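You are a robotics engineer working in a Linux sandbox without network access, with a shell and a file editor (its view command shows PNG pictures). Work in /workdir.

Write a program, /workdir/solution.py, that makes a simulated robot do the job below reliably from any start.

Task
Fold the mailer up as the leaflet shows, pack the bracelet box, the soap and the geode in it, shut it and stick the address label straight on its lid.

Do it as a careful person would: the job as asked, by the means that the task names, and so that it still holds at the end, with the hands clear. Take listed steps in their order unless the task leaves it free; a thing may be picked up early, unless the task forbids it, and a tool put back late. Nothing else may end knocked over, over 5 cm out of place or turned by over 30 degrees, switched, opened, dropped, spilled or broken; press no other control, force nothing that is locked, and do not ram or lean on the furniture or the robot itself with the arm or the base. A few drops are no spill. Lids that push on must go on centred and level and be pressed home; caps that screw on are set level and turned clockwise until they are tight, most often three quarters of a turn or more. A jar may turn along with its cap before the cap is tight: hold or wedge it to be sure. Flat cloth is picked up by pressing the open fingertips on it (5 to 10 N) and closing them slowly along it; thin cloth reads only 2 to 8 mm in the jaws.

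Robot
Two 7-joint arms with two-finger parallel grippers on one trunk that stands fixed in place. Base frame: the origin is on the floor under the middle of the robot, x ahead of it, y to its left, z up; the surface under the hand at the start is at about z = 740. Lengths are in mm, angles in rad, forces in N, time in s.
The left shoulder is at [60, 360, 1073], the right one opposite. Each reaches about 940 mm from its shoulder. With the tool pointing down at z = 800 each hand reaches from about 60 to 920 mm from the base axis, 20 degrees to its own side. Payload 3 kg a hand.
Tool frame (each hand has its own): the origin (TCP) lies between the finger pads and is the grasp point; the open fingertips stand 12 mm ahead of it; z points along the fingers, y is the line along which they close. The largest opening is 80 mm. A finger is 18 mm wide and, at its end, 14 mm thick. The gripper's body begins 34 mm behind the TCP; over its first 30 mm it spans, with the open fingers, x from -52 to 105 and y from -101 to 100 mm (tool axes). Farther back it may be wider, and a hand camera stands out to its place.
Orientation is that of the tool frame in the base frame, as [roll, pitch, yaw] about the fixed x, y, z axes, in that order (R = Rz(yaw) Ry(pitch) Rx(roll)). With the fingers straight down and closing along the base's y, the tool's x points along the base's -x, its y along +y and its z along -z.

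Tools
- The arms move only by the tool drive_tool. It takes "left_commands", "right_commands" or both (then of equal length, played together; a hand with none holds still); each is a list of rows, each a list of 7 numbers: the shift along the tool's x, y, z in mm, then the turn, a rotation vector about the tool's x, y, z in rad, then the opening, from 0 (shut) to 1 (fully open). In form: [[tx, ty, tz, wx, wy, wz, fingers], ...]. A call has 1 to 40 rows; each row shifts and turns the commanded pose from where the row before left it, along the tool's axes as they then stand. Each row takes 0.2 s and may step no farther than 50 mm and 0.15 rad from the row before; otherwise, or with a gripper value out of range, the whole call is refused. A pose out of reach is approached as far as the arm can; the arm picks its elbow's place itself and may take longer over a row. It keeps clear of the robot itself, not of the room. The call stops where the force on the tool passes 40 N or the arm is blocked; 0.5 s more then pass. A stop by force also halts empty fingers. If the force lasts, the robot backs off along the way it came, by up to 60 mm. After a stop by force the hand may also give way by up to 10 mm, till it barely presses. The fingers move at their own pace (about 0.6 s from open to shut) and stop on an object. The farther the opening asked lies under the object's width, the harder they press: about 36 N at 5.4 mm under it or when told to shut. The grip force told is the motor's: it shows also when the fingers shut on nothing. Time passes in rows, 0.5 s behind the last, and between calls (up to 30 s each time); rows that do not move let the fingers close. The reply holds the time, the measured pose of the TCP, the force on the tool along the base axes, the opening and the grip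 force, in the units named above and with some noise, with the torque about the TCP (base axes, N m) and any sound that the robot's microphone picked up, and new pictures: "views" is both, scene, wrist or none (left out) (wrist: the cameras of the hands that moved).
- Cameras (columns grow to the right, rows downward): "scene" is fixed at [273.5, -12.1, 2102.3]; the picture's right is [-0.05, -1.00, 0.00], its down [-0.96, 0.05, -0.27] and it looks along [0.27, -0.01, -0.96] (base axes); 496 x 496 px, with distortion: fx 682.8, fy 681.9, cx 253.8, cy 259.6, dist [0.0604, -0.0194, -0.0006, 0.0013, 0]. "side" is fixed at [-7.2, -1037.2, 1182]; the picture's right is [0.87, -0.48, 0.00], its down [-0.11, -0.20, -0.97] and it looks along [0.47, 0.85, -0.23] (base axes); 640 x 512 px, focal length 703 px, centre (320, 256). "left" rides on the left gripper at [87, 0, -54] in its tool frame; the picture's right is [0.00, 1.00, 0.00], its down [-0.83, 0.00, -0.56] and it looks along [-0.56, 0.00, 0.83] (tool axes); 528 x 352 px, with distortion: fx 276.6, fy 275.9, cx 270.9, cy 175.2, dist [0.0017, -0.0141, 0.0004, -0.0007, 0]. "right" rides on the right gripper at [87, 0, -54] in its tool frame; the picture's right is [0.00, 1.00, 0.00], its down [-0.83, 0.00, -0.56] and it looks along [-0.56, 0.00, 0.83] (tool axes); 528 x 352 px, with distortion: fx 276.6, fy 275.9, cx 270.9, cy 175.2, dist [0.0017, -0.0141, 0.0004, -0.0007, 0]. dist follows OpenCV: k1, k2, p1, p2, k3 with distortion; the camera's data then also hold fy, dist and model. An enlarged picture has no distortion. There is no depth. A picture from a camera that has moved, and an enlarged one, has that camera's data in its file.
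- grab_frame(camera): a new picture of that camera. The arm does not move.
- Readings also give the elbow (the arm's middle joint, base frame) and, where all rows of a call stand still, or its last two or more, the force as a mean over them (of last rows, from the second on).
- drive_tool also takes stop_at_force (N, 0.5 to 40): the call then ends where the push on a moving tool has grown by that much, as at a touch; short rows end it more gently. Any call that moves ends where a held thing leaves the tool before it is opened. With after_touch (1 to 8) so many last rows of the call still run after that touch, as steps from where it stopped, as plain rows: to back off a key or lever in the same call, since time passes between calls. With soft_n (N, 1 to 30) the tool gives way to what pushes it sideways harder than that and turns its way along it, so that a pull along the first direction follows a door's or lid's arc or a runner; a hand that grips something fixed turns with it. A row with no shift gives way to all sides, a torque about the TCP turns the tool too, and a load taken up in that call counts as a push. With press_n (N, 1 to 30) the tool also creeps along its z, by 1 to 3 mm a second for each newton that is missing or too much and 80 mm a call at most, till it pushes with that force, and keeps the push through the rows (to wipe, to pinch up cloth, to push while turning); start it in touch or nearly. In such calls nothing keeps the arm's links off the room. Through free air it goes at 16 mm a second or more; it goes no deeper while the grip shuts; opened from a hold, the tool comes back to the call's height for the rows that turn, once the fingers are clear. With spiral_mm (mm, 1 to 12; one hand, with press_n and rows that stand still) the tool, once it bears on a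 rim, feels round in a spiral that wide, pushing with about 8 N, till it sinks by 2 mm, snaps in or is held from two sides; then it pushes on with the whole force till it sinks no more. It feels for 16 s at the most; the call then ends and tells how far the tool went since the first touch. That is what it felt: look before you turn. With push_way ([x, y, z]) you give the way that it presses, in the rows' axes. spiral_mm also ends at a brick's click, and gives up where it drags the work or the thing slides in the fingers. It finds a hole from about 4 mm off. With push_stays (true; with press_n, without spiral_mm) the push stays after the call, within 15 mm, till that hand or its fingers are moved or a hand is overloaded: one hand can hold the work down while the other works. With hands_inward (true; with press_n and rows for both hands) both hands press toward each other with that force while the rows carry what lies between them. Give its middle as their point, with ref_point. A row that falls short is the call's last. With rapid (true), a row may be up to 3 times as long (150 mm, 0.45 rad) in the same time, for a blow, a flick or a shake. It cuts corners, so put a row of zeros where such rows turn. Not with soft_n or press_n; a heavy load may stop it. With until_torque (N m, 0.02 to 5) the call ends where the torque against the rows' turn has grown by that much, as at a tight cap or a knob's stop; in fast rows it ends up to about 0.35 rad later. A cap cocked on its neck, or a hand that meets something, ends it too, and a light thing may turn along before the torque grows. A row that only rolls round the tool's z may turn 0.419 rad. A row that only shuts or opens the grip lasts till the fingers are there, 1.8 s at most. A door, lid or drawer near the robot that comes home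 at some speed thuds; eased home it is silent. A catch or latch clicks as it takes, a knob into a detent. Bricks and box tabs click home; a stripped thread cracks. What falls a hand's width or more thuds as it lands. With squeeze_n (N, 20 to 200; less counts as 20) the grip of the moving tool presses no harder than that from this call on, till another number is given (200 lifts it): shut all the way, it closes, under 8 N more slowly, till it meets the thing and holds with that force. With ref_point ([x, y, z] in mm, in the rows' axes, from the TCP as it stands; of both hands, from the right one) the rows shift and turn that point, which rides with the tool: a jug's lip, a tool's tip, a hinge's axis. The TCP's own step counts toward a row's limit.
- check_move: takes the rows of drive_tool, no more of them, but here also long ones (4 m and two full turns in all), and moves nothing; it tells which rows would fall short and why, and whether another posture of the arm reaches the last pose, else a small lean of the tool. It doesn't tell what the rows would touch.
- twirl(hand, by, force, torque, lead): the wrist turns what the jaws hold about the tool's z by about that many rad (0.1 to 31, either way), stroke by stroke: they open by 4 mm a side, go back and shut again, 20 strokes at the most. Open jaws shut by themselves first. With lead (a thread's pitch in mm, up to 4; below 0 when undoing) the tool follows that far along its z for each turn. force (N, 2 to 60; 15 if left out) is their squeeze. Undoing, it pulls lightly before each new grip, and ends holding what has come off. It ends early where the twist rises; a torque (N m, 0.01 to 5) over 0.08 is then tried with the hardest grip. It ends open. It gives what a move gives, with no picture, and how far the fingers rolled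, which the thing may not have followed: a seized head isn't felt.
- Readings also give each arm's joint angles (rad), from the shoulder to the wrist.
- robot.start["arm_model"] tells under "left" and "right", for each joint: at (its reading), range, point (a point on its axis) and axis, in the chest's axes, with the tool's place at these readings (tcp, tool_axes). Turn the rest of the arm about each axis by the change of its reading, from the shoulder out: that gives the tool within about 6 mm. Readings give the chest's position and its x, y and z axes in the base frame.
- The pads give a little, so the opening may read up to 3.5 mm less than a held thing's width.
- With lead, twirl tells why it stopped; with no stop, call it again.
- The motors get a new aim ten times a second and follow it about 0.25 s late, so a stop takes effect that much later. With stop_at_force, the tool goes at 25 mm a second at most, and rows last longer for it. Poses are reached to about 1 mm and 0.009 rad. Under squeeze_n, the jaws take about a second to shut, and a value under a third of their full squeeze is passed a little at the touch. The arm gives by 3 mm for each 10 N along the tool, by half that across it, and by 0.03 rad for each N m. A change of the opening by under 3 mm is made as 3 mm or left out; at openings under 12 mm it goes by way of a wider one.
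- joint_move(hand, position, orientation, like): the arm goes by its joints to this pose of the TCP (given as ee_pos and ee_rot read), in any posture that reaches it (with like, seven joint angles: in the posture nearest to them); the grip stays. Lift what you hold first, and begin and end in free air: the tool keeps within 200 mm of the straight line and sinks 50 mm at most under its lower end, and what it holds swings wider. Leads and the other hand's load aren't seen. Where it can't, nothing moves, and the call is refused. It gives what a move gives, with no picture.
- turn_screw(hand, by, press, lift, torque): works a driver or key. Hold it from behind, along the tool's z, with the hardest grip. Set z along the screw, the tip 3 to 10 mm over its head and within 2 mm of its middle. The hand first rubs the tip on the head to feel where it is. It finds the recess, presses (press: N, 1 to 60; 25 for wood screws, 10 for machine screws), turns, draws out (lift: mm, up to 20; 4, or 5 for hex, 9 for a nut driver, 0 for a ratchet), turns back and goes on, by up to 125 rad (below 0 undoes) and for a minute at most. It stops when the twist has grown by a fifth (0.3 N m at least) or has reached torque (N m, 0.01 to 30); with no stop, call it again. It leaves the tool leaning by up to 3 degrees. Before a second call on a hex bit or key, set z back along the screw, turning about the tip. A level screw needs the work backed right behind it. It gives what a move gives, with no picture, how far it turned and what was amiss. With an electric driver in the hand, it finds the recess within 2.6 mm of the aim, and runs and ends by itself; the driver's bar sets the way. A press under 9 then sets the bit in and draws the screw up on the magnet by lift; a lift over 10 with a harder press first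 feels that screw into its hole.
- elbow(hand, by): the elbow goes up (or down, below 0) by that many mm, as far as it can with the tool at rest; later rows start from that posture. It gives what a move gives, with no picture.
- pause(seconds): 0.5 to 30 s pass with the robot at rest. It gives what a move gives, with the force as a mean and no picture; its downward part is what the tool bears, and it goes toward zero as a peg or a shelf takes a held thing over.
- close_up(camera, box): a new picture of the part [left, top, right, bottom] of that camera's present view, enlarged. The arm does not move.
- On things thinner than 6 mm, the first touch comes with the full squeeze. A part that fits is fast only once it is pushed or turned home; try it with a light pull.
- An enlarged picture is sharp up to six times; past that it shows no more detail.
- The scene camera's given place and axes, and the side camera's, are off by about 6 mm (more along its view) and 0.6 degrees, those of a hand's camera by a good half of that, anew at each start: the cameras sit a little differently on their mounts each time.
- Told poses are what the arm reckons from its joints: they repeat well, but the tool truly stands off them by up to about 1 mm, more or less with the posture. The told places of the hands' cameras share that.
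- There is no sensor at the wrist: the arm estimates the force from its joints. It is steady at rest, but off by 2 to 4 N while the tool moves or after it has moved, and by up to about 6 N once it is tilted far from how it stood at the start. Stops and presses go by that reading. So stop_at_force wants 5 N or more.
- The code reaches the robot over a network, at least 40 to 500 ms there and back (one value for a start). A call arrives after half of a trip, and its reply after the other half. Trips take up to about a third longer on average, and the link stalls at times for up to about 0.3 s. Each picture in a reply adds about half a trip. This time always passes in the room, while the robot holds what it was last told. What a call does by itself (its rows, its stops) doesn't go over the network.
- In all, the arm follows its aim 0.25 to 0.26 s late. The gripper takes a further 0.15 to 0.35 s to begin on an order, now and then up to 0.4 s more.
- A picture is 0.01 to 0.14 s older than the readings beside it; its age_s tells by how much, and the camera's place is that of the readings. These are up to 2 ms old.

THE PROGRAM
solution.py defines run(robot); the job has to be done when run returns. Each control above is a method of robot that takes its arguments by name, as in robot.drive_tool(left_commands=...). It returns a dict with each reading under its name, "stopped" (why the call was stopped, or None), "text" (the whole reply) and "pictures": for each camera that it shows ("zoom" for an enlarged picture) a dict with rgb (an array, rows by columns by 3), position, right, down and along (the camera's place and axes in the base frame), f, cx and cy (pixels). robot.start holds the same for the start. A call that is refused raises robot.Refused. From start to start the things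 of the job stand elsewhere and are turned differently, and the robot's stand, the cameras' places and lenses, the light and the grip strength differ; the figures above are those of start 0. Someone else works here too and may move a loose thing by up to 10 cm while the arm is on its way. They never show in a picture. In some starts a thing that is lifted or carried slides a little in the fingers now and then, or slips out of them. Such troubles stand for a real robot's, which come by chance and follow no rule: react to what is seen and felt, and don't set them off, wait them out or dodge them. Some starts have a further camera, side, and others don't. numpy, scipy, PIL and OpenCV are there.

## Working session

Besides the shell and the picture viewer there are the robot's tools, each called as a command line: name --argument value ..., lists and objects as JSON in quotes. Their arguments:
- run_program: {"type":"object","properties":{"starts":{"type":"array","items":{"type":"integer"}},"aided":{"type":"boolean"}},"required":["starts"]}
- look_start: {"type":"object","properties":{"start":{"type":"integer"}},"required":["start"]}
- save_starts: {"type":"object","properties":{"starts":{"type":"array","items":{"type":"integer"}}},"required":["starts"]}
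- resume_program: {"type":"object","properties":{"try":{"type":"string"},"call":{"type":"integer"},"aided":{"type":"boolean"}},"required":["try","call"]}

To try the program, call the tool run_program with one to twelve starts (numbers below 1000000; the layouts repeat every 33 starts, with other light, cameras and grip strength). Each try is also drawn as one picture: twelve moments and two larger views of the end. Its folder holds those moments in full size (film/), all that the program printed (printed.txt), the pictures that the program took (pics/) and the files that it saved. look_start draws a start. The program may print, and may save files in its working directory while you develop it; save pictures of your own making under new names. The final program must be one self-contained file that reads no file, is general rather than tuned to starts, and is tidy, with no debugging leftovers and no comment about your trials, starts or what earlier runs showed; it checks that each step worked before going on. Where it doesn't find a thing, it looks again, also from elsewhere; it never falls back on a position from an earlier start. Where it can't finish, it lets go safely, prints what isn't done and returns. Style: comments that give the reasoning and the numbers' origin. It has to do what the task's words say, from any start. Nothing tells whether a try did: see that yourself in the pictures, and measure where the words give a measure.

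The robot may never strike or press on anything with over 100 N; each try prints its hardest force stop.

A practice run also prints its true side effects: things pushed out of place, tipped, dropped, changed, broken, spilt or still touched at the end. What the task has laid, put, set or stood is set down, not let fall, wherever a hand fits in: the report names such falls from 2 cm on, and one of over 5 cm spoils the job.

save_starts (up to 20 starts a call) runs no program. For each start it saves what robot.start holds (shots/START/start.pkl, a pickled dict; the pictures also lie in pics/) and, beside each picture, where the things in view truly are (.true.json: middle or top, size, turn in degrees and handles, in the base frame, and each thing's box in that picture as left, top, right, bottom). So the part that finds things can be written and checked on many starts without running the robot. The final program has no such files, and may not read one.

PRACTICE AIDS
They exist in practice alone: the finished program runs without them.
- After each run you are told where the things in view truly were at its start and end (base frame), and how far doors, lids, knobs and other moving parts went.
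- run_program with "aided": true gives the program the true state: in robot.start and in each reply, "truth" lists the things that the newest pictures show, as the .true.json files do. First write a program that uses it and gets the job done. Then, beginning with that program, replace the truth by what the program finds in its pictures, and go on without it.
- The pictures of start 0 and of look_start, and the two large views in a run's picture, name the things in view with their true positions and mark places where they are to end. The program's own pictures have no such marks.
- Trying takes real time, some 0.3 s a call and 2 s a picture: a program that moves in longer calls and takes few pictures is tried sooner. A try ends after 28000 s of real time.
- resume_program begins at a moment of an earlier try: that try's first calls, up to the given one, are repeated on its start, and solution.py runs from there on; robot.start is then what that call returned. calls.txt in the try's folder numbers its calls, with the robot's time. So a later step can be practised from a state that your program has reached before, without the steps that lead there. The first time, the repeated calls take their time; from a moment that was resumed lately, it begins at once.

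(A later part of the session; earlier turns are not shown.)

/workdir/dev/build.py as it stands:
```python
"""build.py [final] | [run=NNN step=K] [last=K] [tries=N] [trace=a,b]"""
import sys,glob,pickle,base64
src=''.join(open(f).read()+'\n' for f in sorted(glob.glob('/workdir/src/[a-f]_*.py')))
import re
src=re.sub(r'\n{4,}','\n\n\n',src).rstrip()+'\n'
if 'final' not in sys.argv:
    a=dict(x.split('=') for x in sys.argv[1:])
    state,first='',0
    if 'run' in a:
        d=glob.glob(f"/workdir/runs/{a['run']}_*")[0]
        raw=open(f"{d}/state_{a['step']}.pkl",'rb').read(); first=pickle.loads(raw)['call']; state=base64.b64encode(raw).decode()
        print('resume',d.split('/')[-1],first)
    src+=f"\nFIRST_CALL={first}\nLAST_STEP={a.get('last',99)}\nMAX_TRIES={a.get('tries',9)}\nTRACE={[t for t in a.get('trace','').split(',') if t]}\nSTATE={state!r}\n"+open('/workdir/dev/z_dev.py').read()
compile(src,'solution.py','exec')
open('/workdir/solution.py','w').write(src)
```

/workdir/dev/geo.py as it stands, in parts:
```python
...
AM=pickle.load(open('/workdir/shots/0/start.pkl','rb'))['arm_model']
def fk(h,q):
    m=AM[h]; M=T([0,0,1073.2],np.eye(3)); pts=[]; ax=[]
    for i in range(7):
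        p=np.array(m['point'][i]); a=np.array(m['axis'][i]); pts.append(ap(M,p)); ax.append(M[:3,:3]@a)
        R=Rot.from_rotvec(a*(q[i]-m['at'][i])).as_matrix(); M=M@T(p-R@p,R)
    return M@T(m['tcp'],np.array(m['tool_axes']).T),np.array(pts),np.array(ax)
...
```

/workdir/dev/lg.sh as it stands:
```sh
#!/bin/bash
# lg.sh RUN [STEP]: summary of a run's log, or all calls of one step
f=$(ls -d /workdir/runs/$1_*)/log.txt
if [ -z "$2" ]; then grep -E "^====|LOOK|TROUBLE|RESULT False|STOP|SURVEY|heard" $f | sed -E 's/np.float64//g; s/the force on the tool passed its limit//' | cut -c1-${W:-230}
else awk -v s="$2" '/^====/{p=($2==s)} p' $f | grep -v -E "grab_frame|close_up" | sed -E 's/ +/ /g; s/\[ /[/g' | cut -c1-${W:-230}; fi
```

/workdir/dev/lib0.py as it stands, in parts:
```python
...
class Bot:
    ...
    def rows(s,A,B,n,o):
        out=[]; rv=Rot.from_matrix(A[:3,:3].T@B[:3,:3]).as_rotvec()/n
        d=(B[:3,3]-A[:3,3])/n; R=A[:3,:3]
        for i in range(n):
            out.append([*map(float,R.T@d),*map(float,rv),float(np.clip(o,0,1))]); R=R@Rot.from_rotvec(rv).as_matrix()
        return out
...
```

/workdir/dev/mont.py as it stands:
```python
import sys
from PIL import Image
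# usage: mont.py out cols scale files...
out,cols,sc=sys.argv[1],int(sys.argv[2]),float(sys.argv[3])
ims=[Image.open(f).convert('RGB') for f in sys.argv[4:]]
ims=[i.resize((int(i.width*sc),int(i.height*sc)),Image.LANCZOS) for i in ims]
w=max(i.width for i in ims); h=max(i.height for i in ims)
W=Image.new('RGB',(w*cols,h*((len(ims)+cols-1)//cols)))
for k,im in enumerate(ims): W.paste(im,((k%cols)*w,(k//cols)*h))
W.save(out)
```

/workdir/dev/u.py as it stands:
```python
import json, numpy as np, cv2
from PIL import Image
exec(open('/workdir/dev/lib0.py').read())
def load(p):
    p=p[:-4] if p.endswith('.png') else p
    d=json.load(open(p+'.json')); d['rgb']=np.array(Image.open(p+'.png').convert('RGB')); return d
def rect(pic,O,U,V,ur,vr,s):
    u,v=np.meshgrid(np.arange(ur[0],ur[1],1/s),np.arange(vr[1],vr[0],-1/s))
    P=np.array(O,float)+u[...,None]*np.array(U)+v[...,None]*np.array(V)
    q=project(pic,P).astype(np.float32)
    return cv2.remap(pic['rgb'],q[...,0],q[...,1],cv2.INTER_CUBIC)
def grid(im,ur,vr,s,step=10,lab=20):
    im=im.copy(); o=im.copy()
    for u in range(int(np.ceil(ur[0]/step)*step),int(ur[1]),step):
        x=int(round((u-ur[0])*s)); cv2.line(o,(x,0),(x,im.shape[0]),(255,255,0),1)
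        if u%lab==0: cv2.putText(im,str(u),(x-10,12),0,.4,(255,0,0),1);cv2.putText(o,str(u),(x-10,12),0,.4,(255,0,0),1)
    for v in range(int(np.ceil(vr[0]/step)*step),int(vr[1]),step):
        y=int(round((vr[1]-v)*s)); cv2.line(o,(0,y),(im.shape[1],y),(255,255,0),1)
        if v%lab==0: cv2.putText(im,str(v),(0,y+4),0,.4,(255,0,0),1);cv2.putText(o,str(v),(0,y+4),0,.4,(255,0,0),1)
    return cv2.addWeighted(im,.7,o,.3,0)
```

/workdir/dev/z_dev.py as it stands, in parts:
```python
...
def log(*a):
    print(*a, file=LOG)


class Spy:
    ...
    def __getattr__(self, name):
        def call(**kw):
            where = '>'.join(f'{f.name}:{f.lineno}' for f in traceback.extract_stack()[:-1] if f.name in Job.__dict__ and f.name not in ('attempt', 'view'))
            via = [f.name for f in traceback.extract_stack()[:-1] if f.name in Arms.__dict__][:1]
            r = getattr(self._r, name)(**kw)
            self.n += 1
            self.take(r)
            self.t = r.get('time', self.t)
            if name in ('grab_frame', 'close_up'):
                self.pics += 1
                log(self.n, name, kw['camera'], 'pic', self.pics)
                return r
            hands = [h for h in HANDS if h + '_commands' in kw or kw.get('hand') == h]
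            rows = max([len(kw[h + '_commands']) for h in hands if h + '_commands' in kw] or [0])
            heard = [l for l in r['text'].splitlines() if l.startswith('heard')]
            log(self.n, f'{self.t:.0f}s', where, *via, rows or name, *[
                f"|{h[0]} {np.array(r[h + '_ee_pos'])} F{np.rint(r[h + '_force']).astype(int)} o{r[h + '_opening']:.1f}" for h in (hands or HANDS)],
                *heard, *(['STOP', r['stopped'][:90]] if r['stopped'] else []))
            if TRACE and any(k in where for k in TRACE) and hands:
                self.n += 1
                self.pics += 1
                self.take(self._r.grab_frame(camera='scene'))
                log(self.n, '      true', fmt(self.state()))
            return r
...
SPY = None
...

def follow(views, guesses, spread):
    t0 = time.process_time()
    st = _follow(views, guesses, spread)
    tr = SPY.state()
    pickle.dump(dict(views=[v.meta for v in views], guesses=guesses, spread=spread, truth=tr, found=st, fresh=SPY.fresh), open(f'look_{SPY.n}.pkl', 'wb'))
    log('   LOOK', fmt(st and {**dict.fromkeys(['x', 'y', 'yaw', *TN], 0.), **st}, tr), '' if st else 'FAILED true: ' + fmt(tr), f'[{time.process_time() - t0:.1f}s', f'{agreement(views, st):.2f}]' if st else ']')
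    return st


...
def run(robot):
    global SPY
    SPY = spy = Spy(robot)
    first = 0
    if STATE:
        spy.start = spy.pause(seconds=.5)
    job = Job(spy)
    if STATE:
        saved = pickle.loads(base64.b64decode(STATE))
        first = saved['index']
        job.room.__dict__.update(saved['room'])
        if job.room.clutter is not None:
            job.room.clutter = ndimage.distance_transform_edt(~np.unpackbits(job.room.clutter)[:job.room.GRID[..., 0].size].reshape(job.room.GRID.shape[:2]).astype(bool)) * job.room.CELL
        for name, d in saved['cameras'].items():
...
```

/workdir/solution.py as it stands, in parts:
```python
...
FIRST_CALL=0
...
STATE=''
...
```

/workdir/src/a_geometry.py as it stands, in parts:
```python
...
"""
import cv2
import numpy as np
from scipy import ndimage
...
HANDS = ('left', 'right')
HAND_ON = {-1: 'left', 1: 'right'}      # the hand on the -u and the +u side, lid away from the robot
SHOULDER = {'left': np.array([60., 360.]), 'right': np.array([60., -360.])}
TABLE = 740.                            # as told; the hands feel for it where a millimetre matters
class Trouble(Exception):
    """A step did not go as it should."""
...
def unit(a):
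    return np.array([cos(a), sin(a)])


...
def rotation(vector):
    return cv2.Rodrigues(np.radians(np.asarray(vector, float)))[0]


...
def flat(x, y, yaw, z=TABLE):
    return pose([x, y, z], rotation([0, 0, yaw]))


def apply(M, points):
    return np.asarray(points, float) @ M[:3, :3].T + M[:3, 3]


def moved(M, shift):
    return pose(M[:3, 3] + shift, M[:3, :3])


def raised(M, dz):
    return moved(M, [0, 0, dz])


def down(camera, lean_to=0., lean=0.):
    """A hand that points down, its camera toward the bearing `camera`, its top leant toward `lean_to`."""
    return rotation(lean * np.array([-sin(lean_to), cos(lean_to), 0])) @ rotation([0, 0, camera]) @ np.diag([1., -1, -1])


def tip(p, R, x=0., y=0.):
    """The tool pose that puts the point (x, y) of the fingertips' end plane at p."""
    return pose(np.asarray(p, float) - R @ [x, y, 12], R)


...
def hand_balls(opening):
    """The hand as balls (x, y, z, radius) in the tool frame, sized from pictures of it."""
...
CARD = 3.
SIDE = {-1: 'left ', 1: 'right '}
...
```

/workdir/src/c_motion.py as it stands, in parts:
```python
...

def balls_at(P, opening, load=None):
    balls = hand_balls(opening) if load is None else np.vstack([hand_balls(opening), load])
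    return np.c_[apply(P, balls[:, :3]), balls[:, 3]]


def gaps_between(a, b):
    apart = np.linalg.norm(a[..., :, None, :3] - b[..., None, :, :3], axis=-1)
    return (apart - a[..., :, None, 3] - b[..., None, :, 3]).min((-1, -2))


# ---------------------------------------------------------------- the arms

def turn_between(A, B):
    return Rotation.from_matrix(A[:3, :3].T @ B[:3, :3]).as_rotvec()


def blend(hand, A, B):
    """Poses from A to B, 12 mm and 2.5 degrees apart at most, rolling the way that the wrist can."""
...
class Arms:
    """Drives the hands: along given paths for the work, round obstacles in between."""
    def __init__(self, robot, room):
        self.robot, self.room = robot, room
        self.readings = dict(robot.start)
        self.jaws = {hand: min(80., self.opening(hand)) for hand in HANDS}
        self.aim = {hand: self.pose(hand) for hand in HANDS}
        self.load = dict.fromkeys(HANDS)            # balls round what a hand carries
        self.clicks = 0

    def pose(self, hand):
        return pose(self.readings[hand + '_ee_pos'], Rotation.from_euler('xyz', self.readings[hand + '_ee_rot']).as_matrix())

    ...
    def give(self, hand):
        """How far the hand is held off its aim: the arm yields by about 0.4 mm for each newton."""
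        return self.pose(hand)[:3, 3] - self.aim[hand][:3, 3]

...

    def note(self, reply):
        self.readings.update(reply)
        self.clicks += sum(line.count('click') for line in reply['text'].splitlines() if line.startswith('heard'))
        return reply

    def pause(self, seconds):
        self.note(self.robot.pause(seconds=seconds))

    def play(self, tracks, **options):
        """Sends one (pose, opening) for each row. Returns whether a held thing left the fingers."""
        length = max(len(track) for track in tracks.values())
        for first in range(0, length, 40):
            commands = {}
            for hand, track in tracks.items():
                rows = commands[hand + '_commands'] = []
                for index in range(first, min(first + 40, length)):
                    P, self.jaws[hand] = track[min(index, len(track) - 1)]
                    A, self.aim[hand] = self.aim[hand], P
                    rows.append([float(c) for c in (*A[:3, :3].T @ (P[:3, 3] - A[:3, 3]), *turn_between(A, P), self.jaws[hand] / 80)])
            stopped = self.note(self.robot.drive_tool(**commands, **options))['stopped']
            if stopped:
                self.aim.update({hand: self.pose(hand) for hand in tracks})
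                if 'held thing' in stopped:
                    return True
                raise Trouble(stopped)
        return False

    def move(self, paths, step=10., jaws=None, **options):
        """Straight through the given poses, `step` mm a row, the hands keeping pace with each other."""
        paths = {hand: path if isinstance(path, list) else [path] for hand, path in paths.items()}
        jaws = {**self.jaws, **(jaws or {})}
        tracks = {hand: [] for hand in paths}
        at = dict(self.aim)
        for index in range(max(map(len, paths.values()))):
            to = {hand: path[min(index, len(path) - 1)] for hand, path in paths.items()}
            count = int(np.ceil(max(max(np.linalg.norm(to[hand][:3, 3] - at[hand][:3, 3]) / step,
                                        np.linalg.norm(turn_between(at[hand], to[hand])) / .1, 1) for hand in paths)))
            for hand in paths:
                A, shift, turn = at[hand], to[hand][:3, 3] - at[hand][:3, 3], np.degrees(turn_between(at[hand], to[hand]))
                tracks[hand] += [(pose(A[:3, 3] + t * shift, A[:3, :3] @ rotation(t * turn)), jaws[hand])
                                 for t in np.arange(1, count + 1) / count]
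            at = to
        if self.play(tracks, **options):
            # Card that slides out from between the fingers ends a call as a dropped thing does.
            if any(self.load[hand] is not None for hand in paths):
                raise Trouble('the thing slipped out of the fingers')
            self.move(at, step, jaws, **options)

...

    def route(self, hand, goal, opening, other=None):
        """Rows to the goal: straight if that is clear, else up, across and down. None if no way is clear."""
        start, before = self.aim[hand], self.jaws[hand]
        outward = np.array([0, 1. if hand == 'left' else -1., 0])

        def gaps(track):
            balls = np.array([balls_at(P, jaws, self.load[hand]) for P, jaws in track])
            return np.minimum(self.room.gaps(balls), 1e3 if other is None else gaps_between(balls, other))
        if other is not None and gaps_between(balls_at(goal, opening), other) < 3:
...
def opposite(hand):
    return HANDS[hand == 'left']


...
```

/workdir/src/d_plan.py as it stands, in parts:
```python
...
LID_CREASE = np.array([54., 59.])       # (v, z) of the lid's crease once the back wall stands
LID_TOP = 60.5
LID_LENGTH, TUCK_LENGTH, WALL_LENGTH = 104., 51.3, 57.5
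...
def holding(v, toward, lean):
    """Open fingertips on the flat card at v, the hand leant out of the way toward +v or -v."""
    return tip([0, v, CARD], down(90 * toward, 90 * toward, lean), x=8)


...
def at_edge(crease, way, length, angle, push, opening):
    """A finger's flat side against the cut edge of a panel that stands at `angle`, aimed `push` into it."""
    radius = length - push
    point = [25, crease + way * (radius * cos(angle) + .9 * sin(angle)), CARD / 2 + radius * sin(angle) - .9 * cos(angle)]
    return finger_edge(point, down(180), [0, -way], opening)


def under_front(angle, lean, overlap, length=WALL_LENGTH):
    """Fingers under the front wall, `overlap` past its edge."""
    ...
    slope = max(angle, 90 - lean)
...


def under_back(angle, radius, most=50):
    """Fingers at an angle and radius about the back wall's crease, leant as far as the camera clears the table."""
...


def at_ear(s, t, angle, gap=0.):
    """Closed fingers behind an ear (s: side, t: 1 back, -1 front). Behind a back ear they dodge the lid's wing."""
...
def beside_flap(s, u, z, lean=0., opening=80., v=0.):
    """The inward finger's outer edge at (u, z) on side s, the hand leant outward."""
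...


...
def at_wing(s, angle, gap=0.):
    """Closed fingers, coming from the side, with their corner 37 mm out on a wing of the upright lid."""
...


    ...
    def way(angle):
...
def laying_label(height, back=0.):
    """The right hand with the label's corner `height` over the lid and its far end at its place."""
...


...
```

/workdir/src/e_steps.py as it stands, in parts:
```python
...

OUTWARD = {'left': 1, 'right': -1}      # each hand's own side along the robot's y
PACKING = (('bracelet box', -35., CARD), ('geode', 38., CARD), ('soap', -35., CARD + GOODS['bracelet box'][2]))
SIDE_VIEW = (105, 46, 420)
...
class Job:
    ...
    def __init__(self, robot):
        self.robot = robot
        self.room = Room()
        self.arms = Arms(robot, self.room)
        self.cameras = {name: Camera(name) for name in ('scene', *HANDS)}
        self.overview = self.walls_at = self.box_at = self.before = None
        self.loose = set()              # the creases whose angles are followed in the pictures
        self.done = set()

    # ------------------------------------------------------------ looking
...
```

View /workdir/runs/064_start6/film.png

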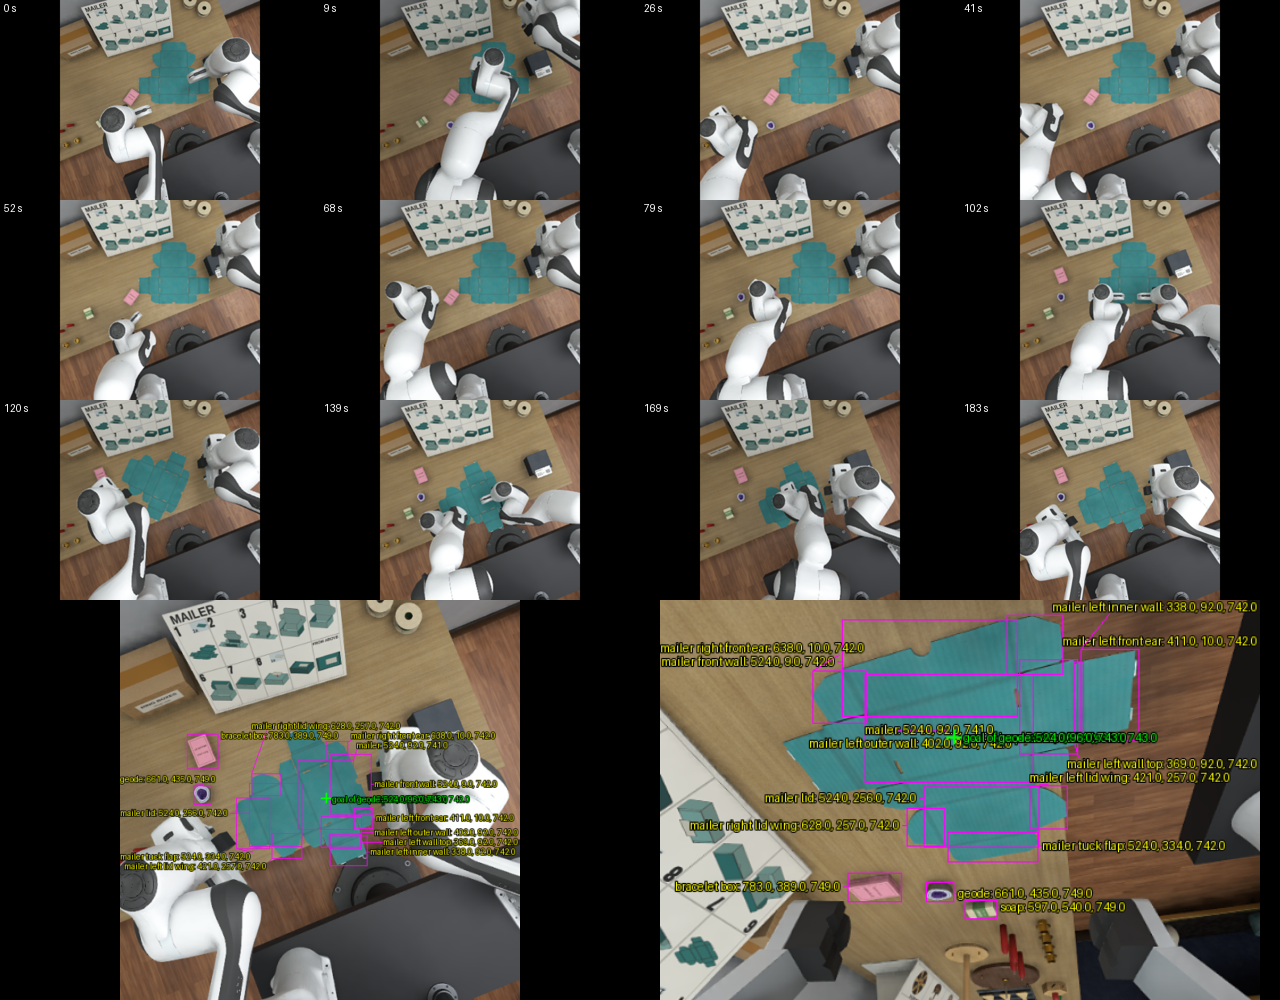

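```bash
cd /workdir && cat dev/e6.py | head -40; sed -n 69,86p dev/geo.py; python3 - <<'EOF'
p='/workdir/dev/z_dev.py'; s=open(p).read()
s=s.replace("""            heard = [l for l in r['text'].splitlines() if l.startswith('heard')]
""","""            heard = [l[:260] for l in r['text'].splitlines() if not l.startswith(('stops so far', 'time', 'left_', 'right_', 'chest', 'left joints', 'right joints', 'stopped'))]
""")
s=s.replace("""def follow(views, guesses, spread):""","""_arrive = Arms.arrive


def arrive(self, tracks):
    try:
        _arrive(self, tracks)
    except Trouble as t:
        if 'reach' in str(t):
            for h, tr in tracks.items():
                A, P = self.pose(h), tr[-1][0]
                row = [float(c) for c in (*A[:3, :3].T @ (P[:3, 3] - A[:3, 3]), *turn_between(A, P), tr[-1][1] / 80)]
                r = SPY._r.check_move(**{h + '_commands': [row]})
                SPY.n += 1
                log('   TROUBLE CHECK', h, P[:3, 3], r['text'][:500].replace('\\n', ' / '), [[round(q, 2) for q in self.readings[k + '_joint angles']] for k in HANDS], [self.readings[k + '_elbow'] for k in HANDS])
        raise


Arms.arrive = arrive


def follow(views, guesses, spread):""")
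open(p,'w').write(s)
EOF
python3 dev/build.py run=064 step=3 tries=1
```

```text
def run(robot):
    b=Bot(robot); M=truthM(b); b.open=dict(left=0,right=0)
    def rep(t,cam='scene'): print(t,b.last['time'],st(b,'right',M),st(b,'left',M),look(b,cam=cam))
    R0=O(180)
    def E(h,s,L,a,pre,dz=0):
        return M@lead([25,h+s*((L-pre)*cosd(a)+.9*sind(a)),1.5+(L-pre)*sind(a)-.9*cosd(a)+dz],R0,[0,-s,0],0)
    F=lambda a,pre,dz=0:E(-54,-1,57.5,a,pre,dz); K=lambda a,pre,dz=0:E(54,1,212.8,a,pre,dz)
    def U(h,s,L,a,d,lean):
        R=O(90*s,90*s,lean); e=np.array([h+s*(L*cosd(a)+1.5*sind(a)),1.5+L*sind(a)-1.5*cosd(a)]); c=max(a,90-lean)
        return M@tip([0,*(e-d*np.array([s*cosd(c),sind(c)]))],R,(-8,0,12))
    H=lambda s,v,z,lean=20: M@tip([0,v,z],O(90*s,90*s,lean),(8,0,12))
    def feel(h,f):
        f0=np.array(b.last[h+'_force']); 
        for p in np.arange(-2,6,.75):
            b.go(**{h:f(0,p)}); d=abs((M[:3,:3].T@(b.last[h+'_force']-f0))[1]); print(f'{p}:{d:.1f}',end=' ')
            if d>5.5: return p
    b.go(left=[up(H(1,30,0),80),H(1,30,6)],right=[F(0,-8,60),F(0,-8,6)],lo=80,step=25); b.go(left=H(1,30,-8),right=F(0,-4),step=1.5); rep('hold')
    p=feel('right',F)
    for A in ((3,7,12,18),(25,32,39,45)): b.go(right=[F(a,p) for a in A]); rep('F')
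    robot.pause(seconds=2)
    b.go(right=[F(a,p) for a in (38,30)]+[F(28,-8),F(28,-8,60)],step=15); rep('free')
    S=U(-54,-1,70,17,8,26)
    b.go(right=[up(S,70),S],ro=80,step=25)
    for A in ((20,28,36,44,52,60),(68,76,84,92,100),(108,116,124,131,137,141)):
        b.go(right=[U(-54,-1,57.5,a,itp(a,20,8,140,12),itp(a,20,26,60,35)) for a in A]); rep(A[-1])
    robot.pause(seconds=5)
    b.go(right=[U(-54,-1,57.5,a,10,35) for a in (130,115,100,85,70)]); rep('back')
def hh(H1,o1,H2,o2):
    return min((round(float(d.min())),k,n) for n,p in hand_pts(H2,o2).items() for k,d in hand_sd(H1,o1,p).items())
AM=pickle.load(open('/workdir/shots/0/start.pkl','rb'))['arm_model']
def fk(h,q):
    m=AM[h]; M=T([0,0,1073.2],np.eye(3)); pts=[]; ax=[]
    for i in range(7):
        p=np.array(m['point'][i]); a=np.array(m['axis'][i]); pts.append(ap(M,p)); ax.append(M[:3,:3]@a)
        R=Rot.from_rotvec(a*(q[i]-m['at'][i])).as_matrix(); M=M@T(p-R@p,R)
    return M@T(m['tcp'],np.array(m['tool_axes']).T),np.array(pts),np.array(ax)
def ik(h,H,q=None,n=150):
    m=AM[h]; q=np.array(m['at'] if q is None else q); lo,hi=np.array(m['range']).T
    for i in range(n):
        M,p,a=fk(h,q); e=np.r_[(H[:3,3]-M[:3,3])/300,Rot.from_matrix(H[:3,:3]@M[:3,:3].T).as_rotvec()]
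        if np.linalg.norm(e)<1e-3 and i>5: break
        J=np.r_[np.cross(a,M[:3,3]-p).T/300,a.T]; Ji=J.T@np.linalg.inv(J@J.T+1e-3*np.eye(6))
        c=(q-(lo+hi)/2)/((hi-lo)/2); dq=Ji@e-(np.eye(7)-Ji@J)@(c**5)*0.3
        q=np.clip(q+dq*min(1,.25/np.abs(dq).max()),lo,hi)
    return q,np.linalg.norm(e)*300
resume 064_start6 81
```

resume_program --try "064_start6" --call 81 --aided true

```text
start 6: the program ran to its end; ended at 165 s after 13 calls; force stops 0; side effects: none; picture: runs/065_start6/film.png
truly, at the start (base frame, mm): mailer middle [565.0, 2.0, 741.0], turned -112.0 degrees; bracelet box middle [594.0, 269.0, 749.0], turned 32.0 degrees; mailer inside top [568.0, 1.0, 743.0], turned -112.0 degrees; soap middle [520.0, 485.0, 749.0], turned -167.0 degrees; geode middle [437.0, 333.0, 749.0], turned -65.0 degrees; address label middle [523.0, -281.0, 815.0], turned -91.0 degrees; mailer right outer wall middle [519.0, -111.0, 741.0], turned to -0.0 degrees (shut 90.0, open 0.0); mailer right wall top middle [507.0, -141.0, 741.0], turned to 0.0 degrees (shut 90.0, open 0.0); mailer right inner wall middle [495.0, -171.0, 741.0], turned to 0.0 degrees (shut 90.0, open 0.0); mailer left front ear middle [532.0, 138.0, 741.0], turned to -0.0 degrees (shut 90.0, open 0.0); mailer right back ear middle [598.0, -134.0, 741.0], turned to 0.0 degrees (shut 90.0, open 0.0); mailer right front ear middle [446.0, -72.0, 741.0], turned to -0.0 degrees (shut 90.0, open 0.0); label feeder middle [583.0, -283.0, 777.0], turned -91.0 degrees; mailer left inner wall middle [635.0, 175.0, 741.0], turned to 0.0 degrees (shut 90.0, open 0.0); mailer back wall middle [642.0, -29.0, 741.0], turned to -0.0 degrees (shut 90.0, open 0.0); mailer front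 wall middle [488.0, 33.0, 741.0], turned to 0.0 degrees (shut 90.0, open 0.0)
truly, at the end (base frame, mm): mailer middle [525.0, 91.0, 742.0], turned 0.0 degrees; bracelet box middle [783.0, 389.0, 749.0], turned 90.0 degrees; mailer inside top [525.0, 95.0, 743.0], turned 0.0 degrees; soap middle [597.0, 540.0, 749.0], turned -90.0 degrees; geode middle [661.0, 435.0, 749.0], turned -91.0 degrees; address label middle [523.0, -281.0, 815.0], turned -91.0 degrees; mailer tuck flap middle [525.0, 333.0, 742.0], turned to -0.0 degrees (shut 90.0, open 0.0); mailer front wall middle [524.0, 8.0, 742.0], turned to 0.0 degrees (shut 90.0, open 0.0); mailer left front ear middle [411.0, 9.0, 742.0], turned to 1.4 degrees (shut 90.0, open 0.0); mailer left lid wing middle [422.0, 256.0, 742.0], turned to 0.0 degrees (shut 90.0, open 0.0); mailer lid middle [525.0, 255.0, 742.0], turned to 0.0 degrees (shut 90.0, open 0.0); mailer left outer wall middle [402.0, 91.0, 742.0], turned to 0.1 degrees (shut 90.0, open 0.0); mailer left wall top middle [370.0, 91.0, 742.0], turned to 0.0 degrees (shut 90.0, open 0.0); mailer right front ear middle [638.0, 9.0, 742.0], turned to 0.1 degrees (shut 90.0, open 0.0); mailer left inner wall middle [338.0, 91.0, 742.0], turned to -0.0 degrees (shut 90.0, open 0.0); mailer right lid wing middle [628.0, 256.0, 742.0], turned to 0.0 degrees (shut 90.0, open 0.0)
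truly, parts that move: mailer right outer wall turns from 90 (shut) to 0 (open) degrees: -0 at the start, -0 to -0 on the way, 0 at the end; mailer right wall top turns from 90 (shut) to 0 (open) degrees: 0 at the start, 0 to 0 on the way, 0 at the end; mailer right inner wall turns from 90 (shut) to 0 (open) degrees: 0 at the start, 0 to 0 on the way, 0 at the end; mailer left front ear turns from 90 (shut) to 0 (open) degrees: -0 at the start, -0 to 1.4 on the way, 1.4 at the end; mailer right back ear turns from 90 (shut) to 0 (open) degrees: 0 at the start, 0 to 0 on the way, 0 at the end; mailer right front ear turns from 90 (shut) to 0 (open) degrees: -0 at the start, -0 to 0.1 on the way, 0.1 at the end; mailer left inner wall turns from 90 (shut) to 0 (open) degrees: 0 at the start, 0 to 0 on the way, -0 at the end; mailer back wall turns from 90 (shut) to 0 (open) degrees: -0 at the start, -0 to 0.1 on the way, 0 at the end
fold the front wall: the right hand did not reach its place
FAILED at 3 fold the front wall
94 calls, 164 s, real 17 s
```

```bash
cd /workdir && W=900 dev/lg.sh 065 3; ls runs/065_start6/film; python3 dev/mont.py /tmp/m.png 2 1 runs/065_start6/film/0[45]*.png
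```

```text
==== 3 fold the front wall (from call 83, 147 s, real 0 s)
84 151s fold_front:1333>hold:1303 travel 15 |l [525.3 115.6 784.5] F[1 0 1] o80.0
85 152s fold_front:1333>hold:1304 land 3 |l [524.8 115.6 762.5] F[1 -1 0] o80.0
86 155s fold_front:1333>hold:1304 land 11 |l [525.7 115.8 757.1] F[-6 1 28] o79.6
87 157s fold_front:1335>lift_edge:1317 travel 20 |r [508.1 -31.7 927.3] F[0 0 2] o0.0 right hand out of reach, approached as far as the arm can: row 6 (row 6: the arm would meet the other arm; short by 12.0 mm and 0.052 rad)
 TROUBLE CHECK right [549.4 -43.4 780.6] right hand would fall short: row 1 (row 1: the arm would meet the other arm; short by 153.0 mm and 0.716 rad; another posture of the arm reaches the last pose) [[0.9, 0.6, -0.4, 2.21, 1.31, 0.54, -2.2], [0.32, 0.2, 0.3, 2.24, -0.01, 0.63, -0.09]] [[235.9, 191.0, 1290.0], [186.0, -292.0, 1365.9]]
 TROUBLE the right hand did not reach its place
89 158s recover:1740 withdraw pause |l [525.8 115.8 757.1] F[-6 1 28] o79.8 |r [508. -31.8 927.6] F[0 0 2] o0.0
90 161s recover:1740 withdraw 11 |l [524.8 131.8 797.7] F[2 -1 -1] o80.0
91 164s recover:1742>look:1100>stand_by:1093 travel 14 |l [473.6 356.9 1049. ] F[0 -2 0] o80.0 |r [473.8 -23. 1048.7] F[0 1 0] o79.4
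 LOOK x=524 y=91 yaw=-0 [0.2s 1.00]
00_0s.png
01_14s.png
02_26s.png
03_47s.png
04_58s.png
05_68s.png
06_79s.png
07_91s.png
08_112s.png
09_139s.png
10_147s.png
11_165s.png
```

```bash
cd /workdir && cat > /tmp/t.py <<'EOF'
import sys; sys.path.insert(0,'/workdir/dev')
exec(open('/workdir/dev/geo.py').read())
np.set_printoptions(precision=0,suppress=True,linewidth=200)
for h,q in (('left',[0.9, 0.6, -0.4, 2.21, 1.31, 0.54, -2.2]),('right',[0.32, 0.2, 0.3, 2.24, -0.01, 0.63, -0.09])):
    M,p,a=fk(h,np.array(q)); print(h,M[:3,3],(M[:3,:3]*100).T); print(p); print(a*100)
print(AM['left']['range'],AM['right']['range'])
EOF
python3 /tmp/t.py; python3 dev/mont.py /tmp/m.png 2 1.5 runs/064_start6/film/10*.png
```

```text
left [527. 112. 759.] [[  0.  94. -35.]
 [100.  -0.  -0.]
 [ -0. -35. -94.]]
[[  60.  360. 1073.]
 [  60.  360. 1073.]
 [ 171.  220. 1334.]
 [ 235.  191. 1291.]
 [ 456.  137.  971.]
 [ 456.  137.  971.]
 [ 527.  147.  852.]]
[[   0.    0. -100.]
 [  78.   62.    0.]
 [ -35.   44.  -83.]
 [  52.   82.   22.]
 [ -41.    2.   91.]
 [ -59.   76.  -28.]
 [   0.   35.   94.]]
right [512. -32. 931.] [[ -76.  -65.   -8.]
 [ -65.   76.    4.]
 [   4.    9. -100.]]
[[  60. -360. 1073.]
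 [  60. -360. 1073.]
 [ 120. -340. 1383.]
 [ 185. -293. 1367.]
 [ 433. -101. 1130.]
 [ 433. -101. 1130.]
 [ 508.  -41. 1031.]]
[[   0.    0.  100.]
 [ -31.   95.    0.]
 [  19.    6.   98.]
 [ -58.   82.    6.]
 [  51.   41.  -76.]
 [ -58.   81.    5.]
 [   4.    9. -100.]]
[[-2.86234, 2.86234], [-1.72788, 1.72788], [-2.86234, 2.86234], [0.10472, 3.03687], [-2.86234, 2.86234], [-0.57596, 3.12414], [-3.64774, 2.07694]] [[-2.86234, 2.86234], [-1.72788, 1.72788], [-2.86234, 2.86234], [0.10472, 3.03687], [-2.86234, 2.86234], [-0.57596, 3.12414], [-3.64774, 2.07694]]
```

```bash
cd /workdir && python3 - <<'EOF'
p='src/c_motion.py'; s=open(p).read()
old=s[s.index("def balls_at("):s.index("def gaps_between(")]
new='''def balls_at(P, opening, load=None):
    balls = hand_balls(opening) if load is None else np.vstack([hand_balls(opening), load])
    return np.c_[apply(P, balls[:, :3]), balls[:, 3]]


def wrist_balls(hand, P):
    """The wrist and forearm. By the arm's model the wrist sits 88 mm off the tool's axis, on the side of the raised elbow."""
    behind = P[:3, 3] - 210 * P[:3, 2]
    forearm = np.r_[SHOULDER[hand], 1720] - behind
    forearm /= np.linalg.norm(forearm)
    aside = forearm - (forearm @ P[:3, 2]) * P[:3, 2]
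    wrist = behind + 88 * aside / np.linalg.norm(aside)
    return np.c_[wrist + np.outer([0, 70, 140, 210], forearm), [66, 60, 60, 60]]


'''
s=s.replace(old,new)
open(p,'w').write(s)
EOF
cat > /tmp/t.py <<'EOF'
exec(open('/workdir/dev/tv.py').read())
def ab(h,P,o): return np.vstack([balls_at(P,o),wrist_balls(h,P)])
def gap(L,lo,R,ro): return gaps_between(ab('left',L,lo),ab('right',R,ro))
L=flat(525,90,0)@holding(30,1,20); R=pose([508,-31.7,927.3],np.array([[-76,-65,-8],[-65,76,4],[4,9,-100]]).T/100)
print('blocked',gap(L,80,R,0),wrist_balls('left',L)[0],wrist_balls('right',R)[0])
def pairs():
    yield 'W front edge',holding(30,1,20),80,at_edge(-54,-1,WALL_LENGTH,0,-7,0),0
    yield 'W front edge hover',holding(30,1,20),80,raised(at_edge(-54,-1,WALL_LENGTH,0,-7,0),28),0
    yield 'W front edge46',holding(30,1,20),80,at_edge(-54,-1,WALL_LENGTH,46,3,0),0
    yield 'W front 141',holding(30,1,20),80,under_front(141,35,12),80
    yield 'W tuck',at_edge(215.5,1,TUCK_LENGTH,46,3,80),80,holding(145,-1,22),80
    yield 'W back 142',under_back(142,47,38),80,holding(-28,-1,18),80
    yield 'W back 94',under_back(94,182),80,holding(-28,-1,18),80
    for s in SIDE:
        def o(n,H,ho,O,oo): return (n+str(s),H,ho,O,oo) if s<0 else (n+str(s),O,oo,H,ho)
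        yield o('B earb',at_ear(s,1,140),0,tip([-s*178,0,CARD],down(90+90*s)),70)
        yield o('B earf',at_ear(s,-1,140),0,tip([-s*178,0,CARD],down(90+90*s)),70)
        hd=tip([-s*70,-54,36],down(90+90*s))
        yield o('B roll',beside_flap(s,44,20,0,38,-14),38,hd,0)
        yield o('B roll hi',beside_flap(s,48,70,24,60,-14),60,hd,0)
        yield o('B roll press',tip([s*88,0,62],down(-90,-90,8)),0,hd,0)
        yield o('B roll press hover',tip([s*88,0,87],down(-90,-90,8)),0,hd,0)
        if s>0: yield o('B prop',beside_flap(s,44,20,0,38,-14),38,tip([-s*55,*(LID_CREASE+130*unit(78))],down(90+90*s,90+90*s,55)),0)
        yield o('B wing',at_wing(s,153),0,tip([0,*(LID_CREASE+105.5*unit(88))],down(-90)),80)
    yield 'B flaps',beside_flap(-1,125,110),80,beside_flap(1,125,110),80
    onl=lambda h,u: tip([u,2,LID_TOP],down(180 if h=='left' else 0,180 if h=='left' else 0,45 if h=='left' else 25),x=8)
    yield 'B label',onl('left',-20),0,laying_label(18),0
    yield 'B wipe',onl('left',-72),0,onl('right',-29),0
PW=[(570,-70),(470,-70),(470,10),(525,90),(520,140),(580,60),(610,-130)]; PB=[(594,57),(520,30),(470,30),(470,130),(475,170),(575,170),(610,-30)]
print(PW);print(PB)
for n,L,lo,R,ro in pairs():
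    print(f'{n:22}',[round(gap(flat(*p,0 if n[0]=='W' else -90)@L,lo,flat(*p,0 if n[0]=='W' else -90)@R,ro)) for p in (PW if n[0]=='W' else PB)])
EOF
python3 /tmp/t.py
```

```text
blocked 62.336955781282626 [439.  170.9 960.7  66. ] [ 424.8  -96.2 1129.1   66. ]
[(570, -70), (470, -70), (470, 10), (525, 90), (520, 140), (580, 60), (610, -130)]
[(594, 57), (520, 30), (470, 30), (470, 130), (475, 170), (575, 170), (610, -30)]
W front edge           [29, 29, 29, 29, 29, 29, 29]
W front edge hover     [31, 31, 31, 31, 31, 31, 31]
W front edge46         [9, 9, 9, 9, 9, 9, 9]
W front 141            [19, 19, 19, 19, 19, 19, 19]
W tuck                 [30, 30, 30, 30, 30, 30, 30]
W back 142             [10, 10, 10, 10, 10, 10, 10]
W back 94              [71, 69, 78, 78, 78, 78, 64]
B earb-1               [101, 101, 101, 101, 101, 101, 101]
B earf-1               [108, 108, 108, 108, 108, 108, 108]
B roll-1               [7, 7, 7, 7, 7, 7, 7]
B roll hi-1            [46, 46, 46, 46, 46, 46, 46]
B roll press-1         [20, 20, 20, 20, 20, 20, 20]
B roll press hover-1   [20, 20, 20, 20, 20, 20, 20]
B wing-1               [25, 25, 25, 25, 25, 25, 25]
B earb1                [101, 101, 101, 101, 101, 101, 101]
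B earf1                [108, 108, 108, 108, 108, 108, 108]
B roll1                [7, 7, 7, 7, 7, 7, 7]
B roll hi1             [46, 46, 46, 46, 46, 46, 46]
B roll press1          [20, 20, 20, 20, 20, 20, 20]
B roll press hover1    [20, 20, 20, 20, 20, 20, 20]
B prop1                [98, 98, 98, 98, 98, 98, 98]
B wing1                [25, 25, 25, 25, 25, 25, 25]
B flaps                [154, 154, 154, 154, 154, 154, 154]
B label                [52, 52, 52, 52, 52, 52, 52]
B wipe                 [19, 19, 19, 19, 19, 19, 19]
```

```bash
cd /workdir && python3 - <<'EOF'
p='src/c_motion.py'; s=open(p).read()
old=s[s.index("def wrist_balls("):s.index("def gaps_between(")]
s=s.replace(old,"")
old=s[s.index("    def note(self, reply):"):s.index("    def pause(self")]
new='''    def forearm(self, hand):
        """Balls along the forearm, from the wrist's middle (fifth joint) toward the elbow (fourth)."""
        model = self.robot.start['arm_model'][hand]
        M, joints = pose(self.readings['chest position'], np.transpose(self.readings['chest axes'])), []
        for point, axis, at, angle in zip(model['point'], model['axis'], model['at'], self.readings[hand + '_joint angles']):
            joints.append(apply(M, point))
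            R = rotation(np.degrees(angle - at) * np.array(axis))
            M = M @ pose(point - R @ point, R)
        return np.c_[np.linspace(joints[4], joints[3], 6), np.full(6, 80.)]      # with the room that the robot keeps

    def note(self, reply):
        self.readings.update(reply)
        return reply

'''
s=s.replace(old,new)
s=s.replace("        self.clicks = 0\n","")
old=s[s.index("    def play("):s.index("    def move(")]
new='''    def rows(self, tracks, indices):
        """The robot's commands that lead from the present aim through these entries (pose, opening) of the tracks."""
        commands = {}
        for hand, track in tracks.items():
            A, commands[hand + '_commands'] = self.aim[hand], []
            for P, opening in (track[min(index, len(track) - 1)] for index in indices):
                row = *A[:3, :3].T @ (P[:3, 3] - A[:3, 3]), *turn_between(A, P), opening / 80
                commands[hand + '_commands'].append([float(c) for c in row])
                A = P
        return commands

    def play(self, tracks, **options):
        """Drives along the tracks, one entry a row. Returns whether a held thing left the fingers."""
        length = max(map(len, tracks.values()))
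        for first in range(0, length, 40):
            indices = range(first, min(first + 40, length))
            reply = self.note(self.robot.drive_tool(**self.rows(tracks, indices), **options))
            for hand, track in tracks.items():
                self.aim[hand], self.jaws[hand] = track[min(indices[-1], len(track) - 1)]
            short = 'out of reach' in reply['text'] and max(np.linalg.norm(self.give(hand)) for hand in tracks) > 12
            if reply['stopped'] or short:
                self.aim.update({hand: self.pose(hand) for hand in tracks})
                if 'held thing' in (reply['stopped'] or ''):
                    return True
                raise Trouble(reply['stopped'] or 'a hand did not reach its place')
        return False

    def can_play(self, tracks):
        length = max(map(len, tracks.values()))
        indices = np.linspace(length - 1, 0, min(length, 12), endpoint=False).astype(int)[::-1]
        return 'fall short' not in self.robot.check_move(**self.rows(tracks, indices))['text']

'''
s=s.replace(old,new)
old=s[s.index("    def route("):s.index("    def arrive(")]
new='''    def routes(self, hand, goal, opening, other=None):
        """Tracks to the goal that keep clear of the room and of the balls `other`: the roomy ones first, shortest first."""
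        start, before = self.aim[hand], self.jaws[hand]

        def gaps(track):
            balls = np.array([balls_at(P, jaws, self.load[hand]) for P, jaws in track])
            return np.minimum(self.room.gaps(balls), 1e3 if other is None else gaps_between(balls, other))

        def leg(A, B, jaws):
            track = [(P, jaws) for P in blend(hand, A, B)] if A is not B else []
            return track, gaps(track) if track else []

        def doors(P):
            """Ways out of a tight place: none, back along the fingers, up, and out to the hand's own side."""
            shifts = [-70 * P[:3, 2]] + [[0, OUTWARD[hand] * y, z] for y, z in ((0, 40), (0, 100), (0, 180), (0, 270), (120, 20), (140, 140))]
            return [P] + [moved(P, shift) for shift in shifts if P[2, 3] + shift[2] < TABLE + 400]

        if other is not None and gaps_between(balls_at(goal, opening), other) < 2:
            return
        ends = gaps([(start, before), (goal, opening)])
        ways = [(A, B, out, into) for ins in [[(B, leg(B, goal, opening)) for B in doors(goal)]]
                for A, out in ((A, leg(start, A, before)) for A in doors(start)) for B, into in ins]
        tight = []
        for A, B, out, into in sorted(ways, key=lambda way: 12 * len(way[2][0] + way[3][0]) + np.linalg.norm((way[0] - way[1])[:3, 3])):
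            legs = out, leg(A, B, opening), into
            track, found = [row for part in legs for row in part[0]], np.concatenate([part[1] for part in legs])
            # 25 mm are kept where possible; near its ends the way may be as tight as they are.
            need = np.repeat([min(25, ends[0] - 3), 25, min(25, ends[1] - 3)], [len(part[0]) for part in legs])
            index = np.arange(len(track))
            slack = (found - np.minimum.reduce([need, ends[0] - 3 + 3 * index, ends[1] - 3 + 3 * index[::-1]])).min()
            # A stop takes 0.25 s to act: 12 mm a row keeps a blow small; three times that only far from everything.
            near = ndimage.minimum_filter1d(found, 5) < 55
            track = [row for k, row in enumerate(track) if near[k] or k % 3 == 2 or k >= len(track) - 2]
            if slack >= 0:
                yield track
            elif found.min() >= min(2, ends.min() - 3):
                tight.append((slack, track))
        yield from (track for _, track in sorted(tight, key=lambda way: -way[0]))

    def travel(self, goals, jaws=None):
        """Takes the hands through free air to their goals, together if they can, else one after the other."""
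        jaws = {**self.jaws, **(jaws or {})}
        if len(goals) == 2:
            tracks = {hand: next(self.routes(hand, goals[hand], jaws[hand]), None) for hand in HANDS}
            if all(tracks.values()):
                length = max(map(len, tracks.values()))
                apart = gaps_between(*(np.array([balls_at(*tracks[hand][min(index, len(tracks[hand]) - 1)], self.load[hand])
                                                 for index in range(length)]) for hand in HANDS))
                if apart[-1] > 2 and apart.min() > min(45, apart[0] - 3, apart[-1] - 3) and self.can_play(tracks):
                    return self.arrive(tracks)

        def other(hand):
            return np.vstack([self.balls(opposite(hand)), self.forearm(opposite(hand))])
        for hand in sorted(goals, key=lambda hand: -gaps_between(balls_at(goals[hand], jaws[hand]), other(hand))):
            routes = islice(self.routes(hand, goals[hand], jaws[hand], other(hand)), 10)
            track = next((track for track in routes if self.can_play({hand: track})), None)
            if track is None:
                raise Trouble(f'no clear way for the {hand} hand')
            self.arrive({hand: track})

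'''
s=s.replace(old,new)
open(p,'w').write(s)
p='src/a_geometry.py'; s=open(p).read()
s=s.replace("import cv2\n","from itertools import islice\n\nimport cv2\n")
s=s.replace("SHOULDER = {","OUTWARD = {'left': 1, 'right': -1}      # each hand's own side along the robot's y\nSHOULDER = {")
open(p,'w').write(s)
p='src/e_steps.py'; s=open(p).read()
s=s.replace("OUTWARD = {'left': 1, 'right': -1}      # each hand's own side along the robot's y\n","")
s=s.replace("        self.done = set()\n","")
open(p,'w').write(s)
p='dev/z_dev.py'; s=open(p).read()
old=s[s.index("_arrive = Arms.arrive"):s.index("def follow(views, guesses, spread):")]
s=s.replace(old,"")
s=s.replace("""            if name in ('grab_frame', 'close_up'):""","""            if name == 'check_move':
                if 'fall short' in r['text'] or self.n < FIRST_CALL + 8:
                    log(self.n, where, 'CHECK', r['text'][:230].replace('\\n', ' / '))
                return r
            if name in ('grab_frame', 'close_up'):""")
s=s.replace("spy.start = spy.pause(seconds=.5)","spy.start = {**spy.pause(seconds=.5), 'arm_model': pickle.loads(base64.b64decode(STATE)).get('arm_model') or ARM_MODEL}")
open(p,'w').write(s)
p='dev/build.py'; s=open(p).read()
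s=s.replace("""STATE={state!r}\\n\"""","""STATE={state!r}\\nARM_MODEL={pickle.load(open('/workdir/shots/0/start.pkl','rb'))['arm_model']!r}\\n\"""")
open(p,'w').write(s)
EOF
python3 -c "
import pickle
s=pickle.load(open('/workdir/shots/0/start.pkl','rb')); print([k for k in s]); print(type(s['arm_model']['left']['point']))
a=pickle.load(open('/workdir/shots/5/start.pkl','rb')); print(a['arm_model']['left']['at'],s['arm_model']['left']['at'], a['chest axes'])"
python3 dev/build.py run=064 step=3 tries=2
```

```text
['stopped', 'text', 'time', 'left_ee_pos', 'left_ee_rot', 'left_force', 'left_ft_torque', 'left_opening', 'left_grip_force', 'left_joint angles', 'left_elbow', 'right_ee_pos', 'right_ee_rot', 'right_force', 'right_ft_torque', 'right_opening', 'right_grip_force', 'right_joint angles', 'right_elbow', 'chest position', 'chest axes', 'pictures', 'arm_model']
<class 'list'>
[0.2042, -0.14032, 0.08535, 2.38813, 0.01553, 0.89431, 0.27925] [0.02653, 0.07453, 0.00175, 2.20453, 0.00035, 0.86167, 0.02897] [[1.0, 0.0004, 0.0], [-0.0004, 1.0, 0.0], [0.0, 0.0, 1.0]]
resume 064_start6 81
```

resume_program --try "064_start6" --call 81 --aided true

```text
start 6: the program ran to its end; ended at 618 s after 251 calls; force stops 0; side effects: none; picture: runs/066_start6/film.png
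truly, at the start (base frame, mm): mailer middle [565.0, 2.0, 741.0], turned -112.0 degrees; bracelet box middle [594.0, 269.0, 749.0], turned 32.0 degrees; mailer inside top [568.0, 1.0, 743.0], turned -112.0 degrees; soap middle [520.0, 485.0, 749.0], turned -167.0 degrees; geode middle [437.0, 333.0, 749.0], turned -65.0 degrees; address label middle [523.0, -281.0, 815.0], turned -91.0 degrees; mailer right outer wall middle [519.0, -111.0, 741.0], turned to -0.0 degrees (shut 90.0, open 0.0); mailer right wall top middle [507.0, -141.0, 741.0], turned to 0.0 degrees (shut 90.0, open 0.0); mailer right inner wall middle [495.0, -171.0, 741.0], turned to 0.0 degrees (shut 90.0, open 0.0); mailer left front ear middle [532.0, 138.0, 741.0], turned to -0.0 degrees (shut 90.0, open 0.0); mailer right back ear middle [598.0, -134.0, 741.0], turned to 0.0 degrees (shut 90.0, open 0.0); mailer right front ear middle [446.0, -72.0, 741.0], turned to -0.0 degrees (shut 90.0, open 0.0); label feeder middle [583.0, -283.0, 777.0], turned -91.0 degrees; mailer left inner wall middle [635.0, 175.0, 741.0], turned to 0.0 degrees (shut 90.0, open 0.0); mailer back wall middle [642.0, -29.0, 741.0], turned to -0.0 degrees (shut 90.0, open 0.0); mailer front wall middle [488.0, 33.0, 741.0], turned to 0.0 degrees (shut 90.0, open 0.0)
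truly, at the end (base frame, mm): mailer middle [488.0, 171.0, 741.0], turned -87.0 degrees; bracelet box middle [783.0, 389.0, 749.0], turned 90.0 degrees; mailer inside top [492.0, 171.0, 743.0], turned -87.0 degrees; soap middle [597.0, 540.0, 749.0], turned -90.0 degrees; geode middle [661.0, 435.0, 749.0], turned -91.0 degrees; address label middle [523.0, -281.0, 815.0], turned -91.0 degrees; mailer left lid wing middle [554.0, 278.0, 850.0], turned to 0.0 degrees (shut 90.0, open 0.0); mailer right lid wing middle [565.0, 72.0, 850.0], turned to 0.0 degrees (shut 90.0, open 0.0); mailer tuck flap middle [576.0, 176.0, 924.0], turned to 21.9 degrees (shut 90.0, open 0.0); mailer right wall top middle [493.0, 81.0, 800.0], turned to 83.3 degrees (shut 90.0, open 0.0); mailer left wall top middle [483.0, 261.0, 799.0], turned to 93.1 degrees (shut 90.0, open 0.0); mailer lid middle [560.0, 175.0, 849.0], turned to -18.6 degrees (shut 90.0, open 0.0); mailer right front ear middle [462.0, 80.0, 769.0], turned to 89.5 degrees (shut 90.0, open 0.0); mailer right outer wall middle [493.0, 78.0, 771.0], turned to 89.5 degrees (shut 90.0, open 0.0); mailer left outer wall middle [483.0, 265.0, 771.0], turned to 89.5 degrees (shut 90.0, open 0.0); mailer right inner wall middle [492.0, 85.0, 772.0], turned to 96.0 degrees (shut 90.0, open 0.0)
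truly, parts that move: mailer right outer wall turns from 90 (shut) to 0 (open) degrees: -0 at the start, -0.2 to 90.5 on the way, 89.5 at the end; mailer right wall top turns from 90 (shut) to 0 (open) degrees: 0 at the start, -0.3 to 83.3 on the way, 83.3 at the end; mailer right inner wall turns from 90 (shut) to 0 (open) degrees: 0 at the start, 0 to 106 on the way, 96 at the end; mailer left front ear turns from 90 (shut) to 0 (open) degrees: -0 at the start, -6.2 to 146 on the way, 89.5 at the end; mailer right back ear turns from 90 (shut) to 0 (open) degrees: 0 at the start, -6.6 to 140.1 on the way, 89.5 at the end; mailer right front ear turns from 90 (shut) to 0 (open) degrees: -0 at the start, -6.2 to 151.3 on the way, 89.5 at the end; mailer left inner wall turns from 90 (shut) to 0 (open) degrees: 0 at the start, 0 to 108.5 on the way, 86.2 at the end; mailer back wall turns from 90 (shut) to 0 (open) degrees: -0 at the start, -0 to 138 on the way, 89.3 at the end
press the side walls home: no clear way for the right hand
press the side walls home: no clear way for the right hand
FAILED at 12 press the side walls home
332 calls, 617 s, real 588 s
```

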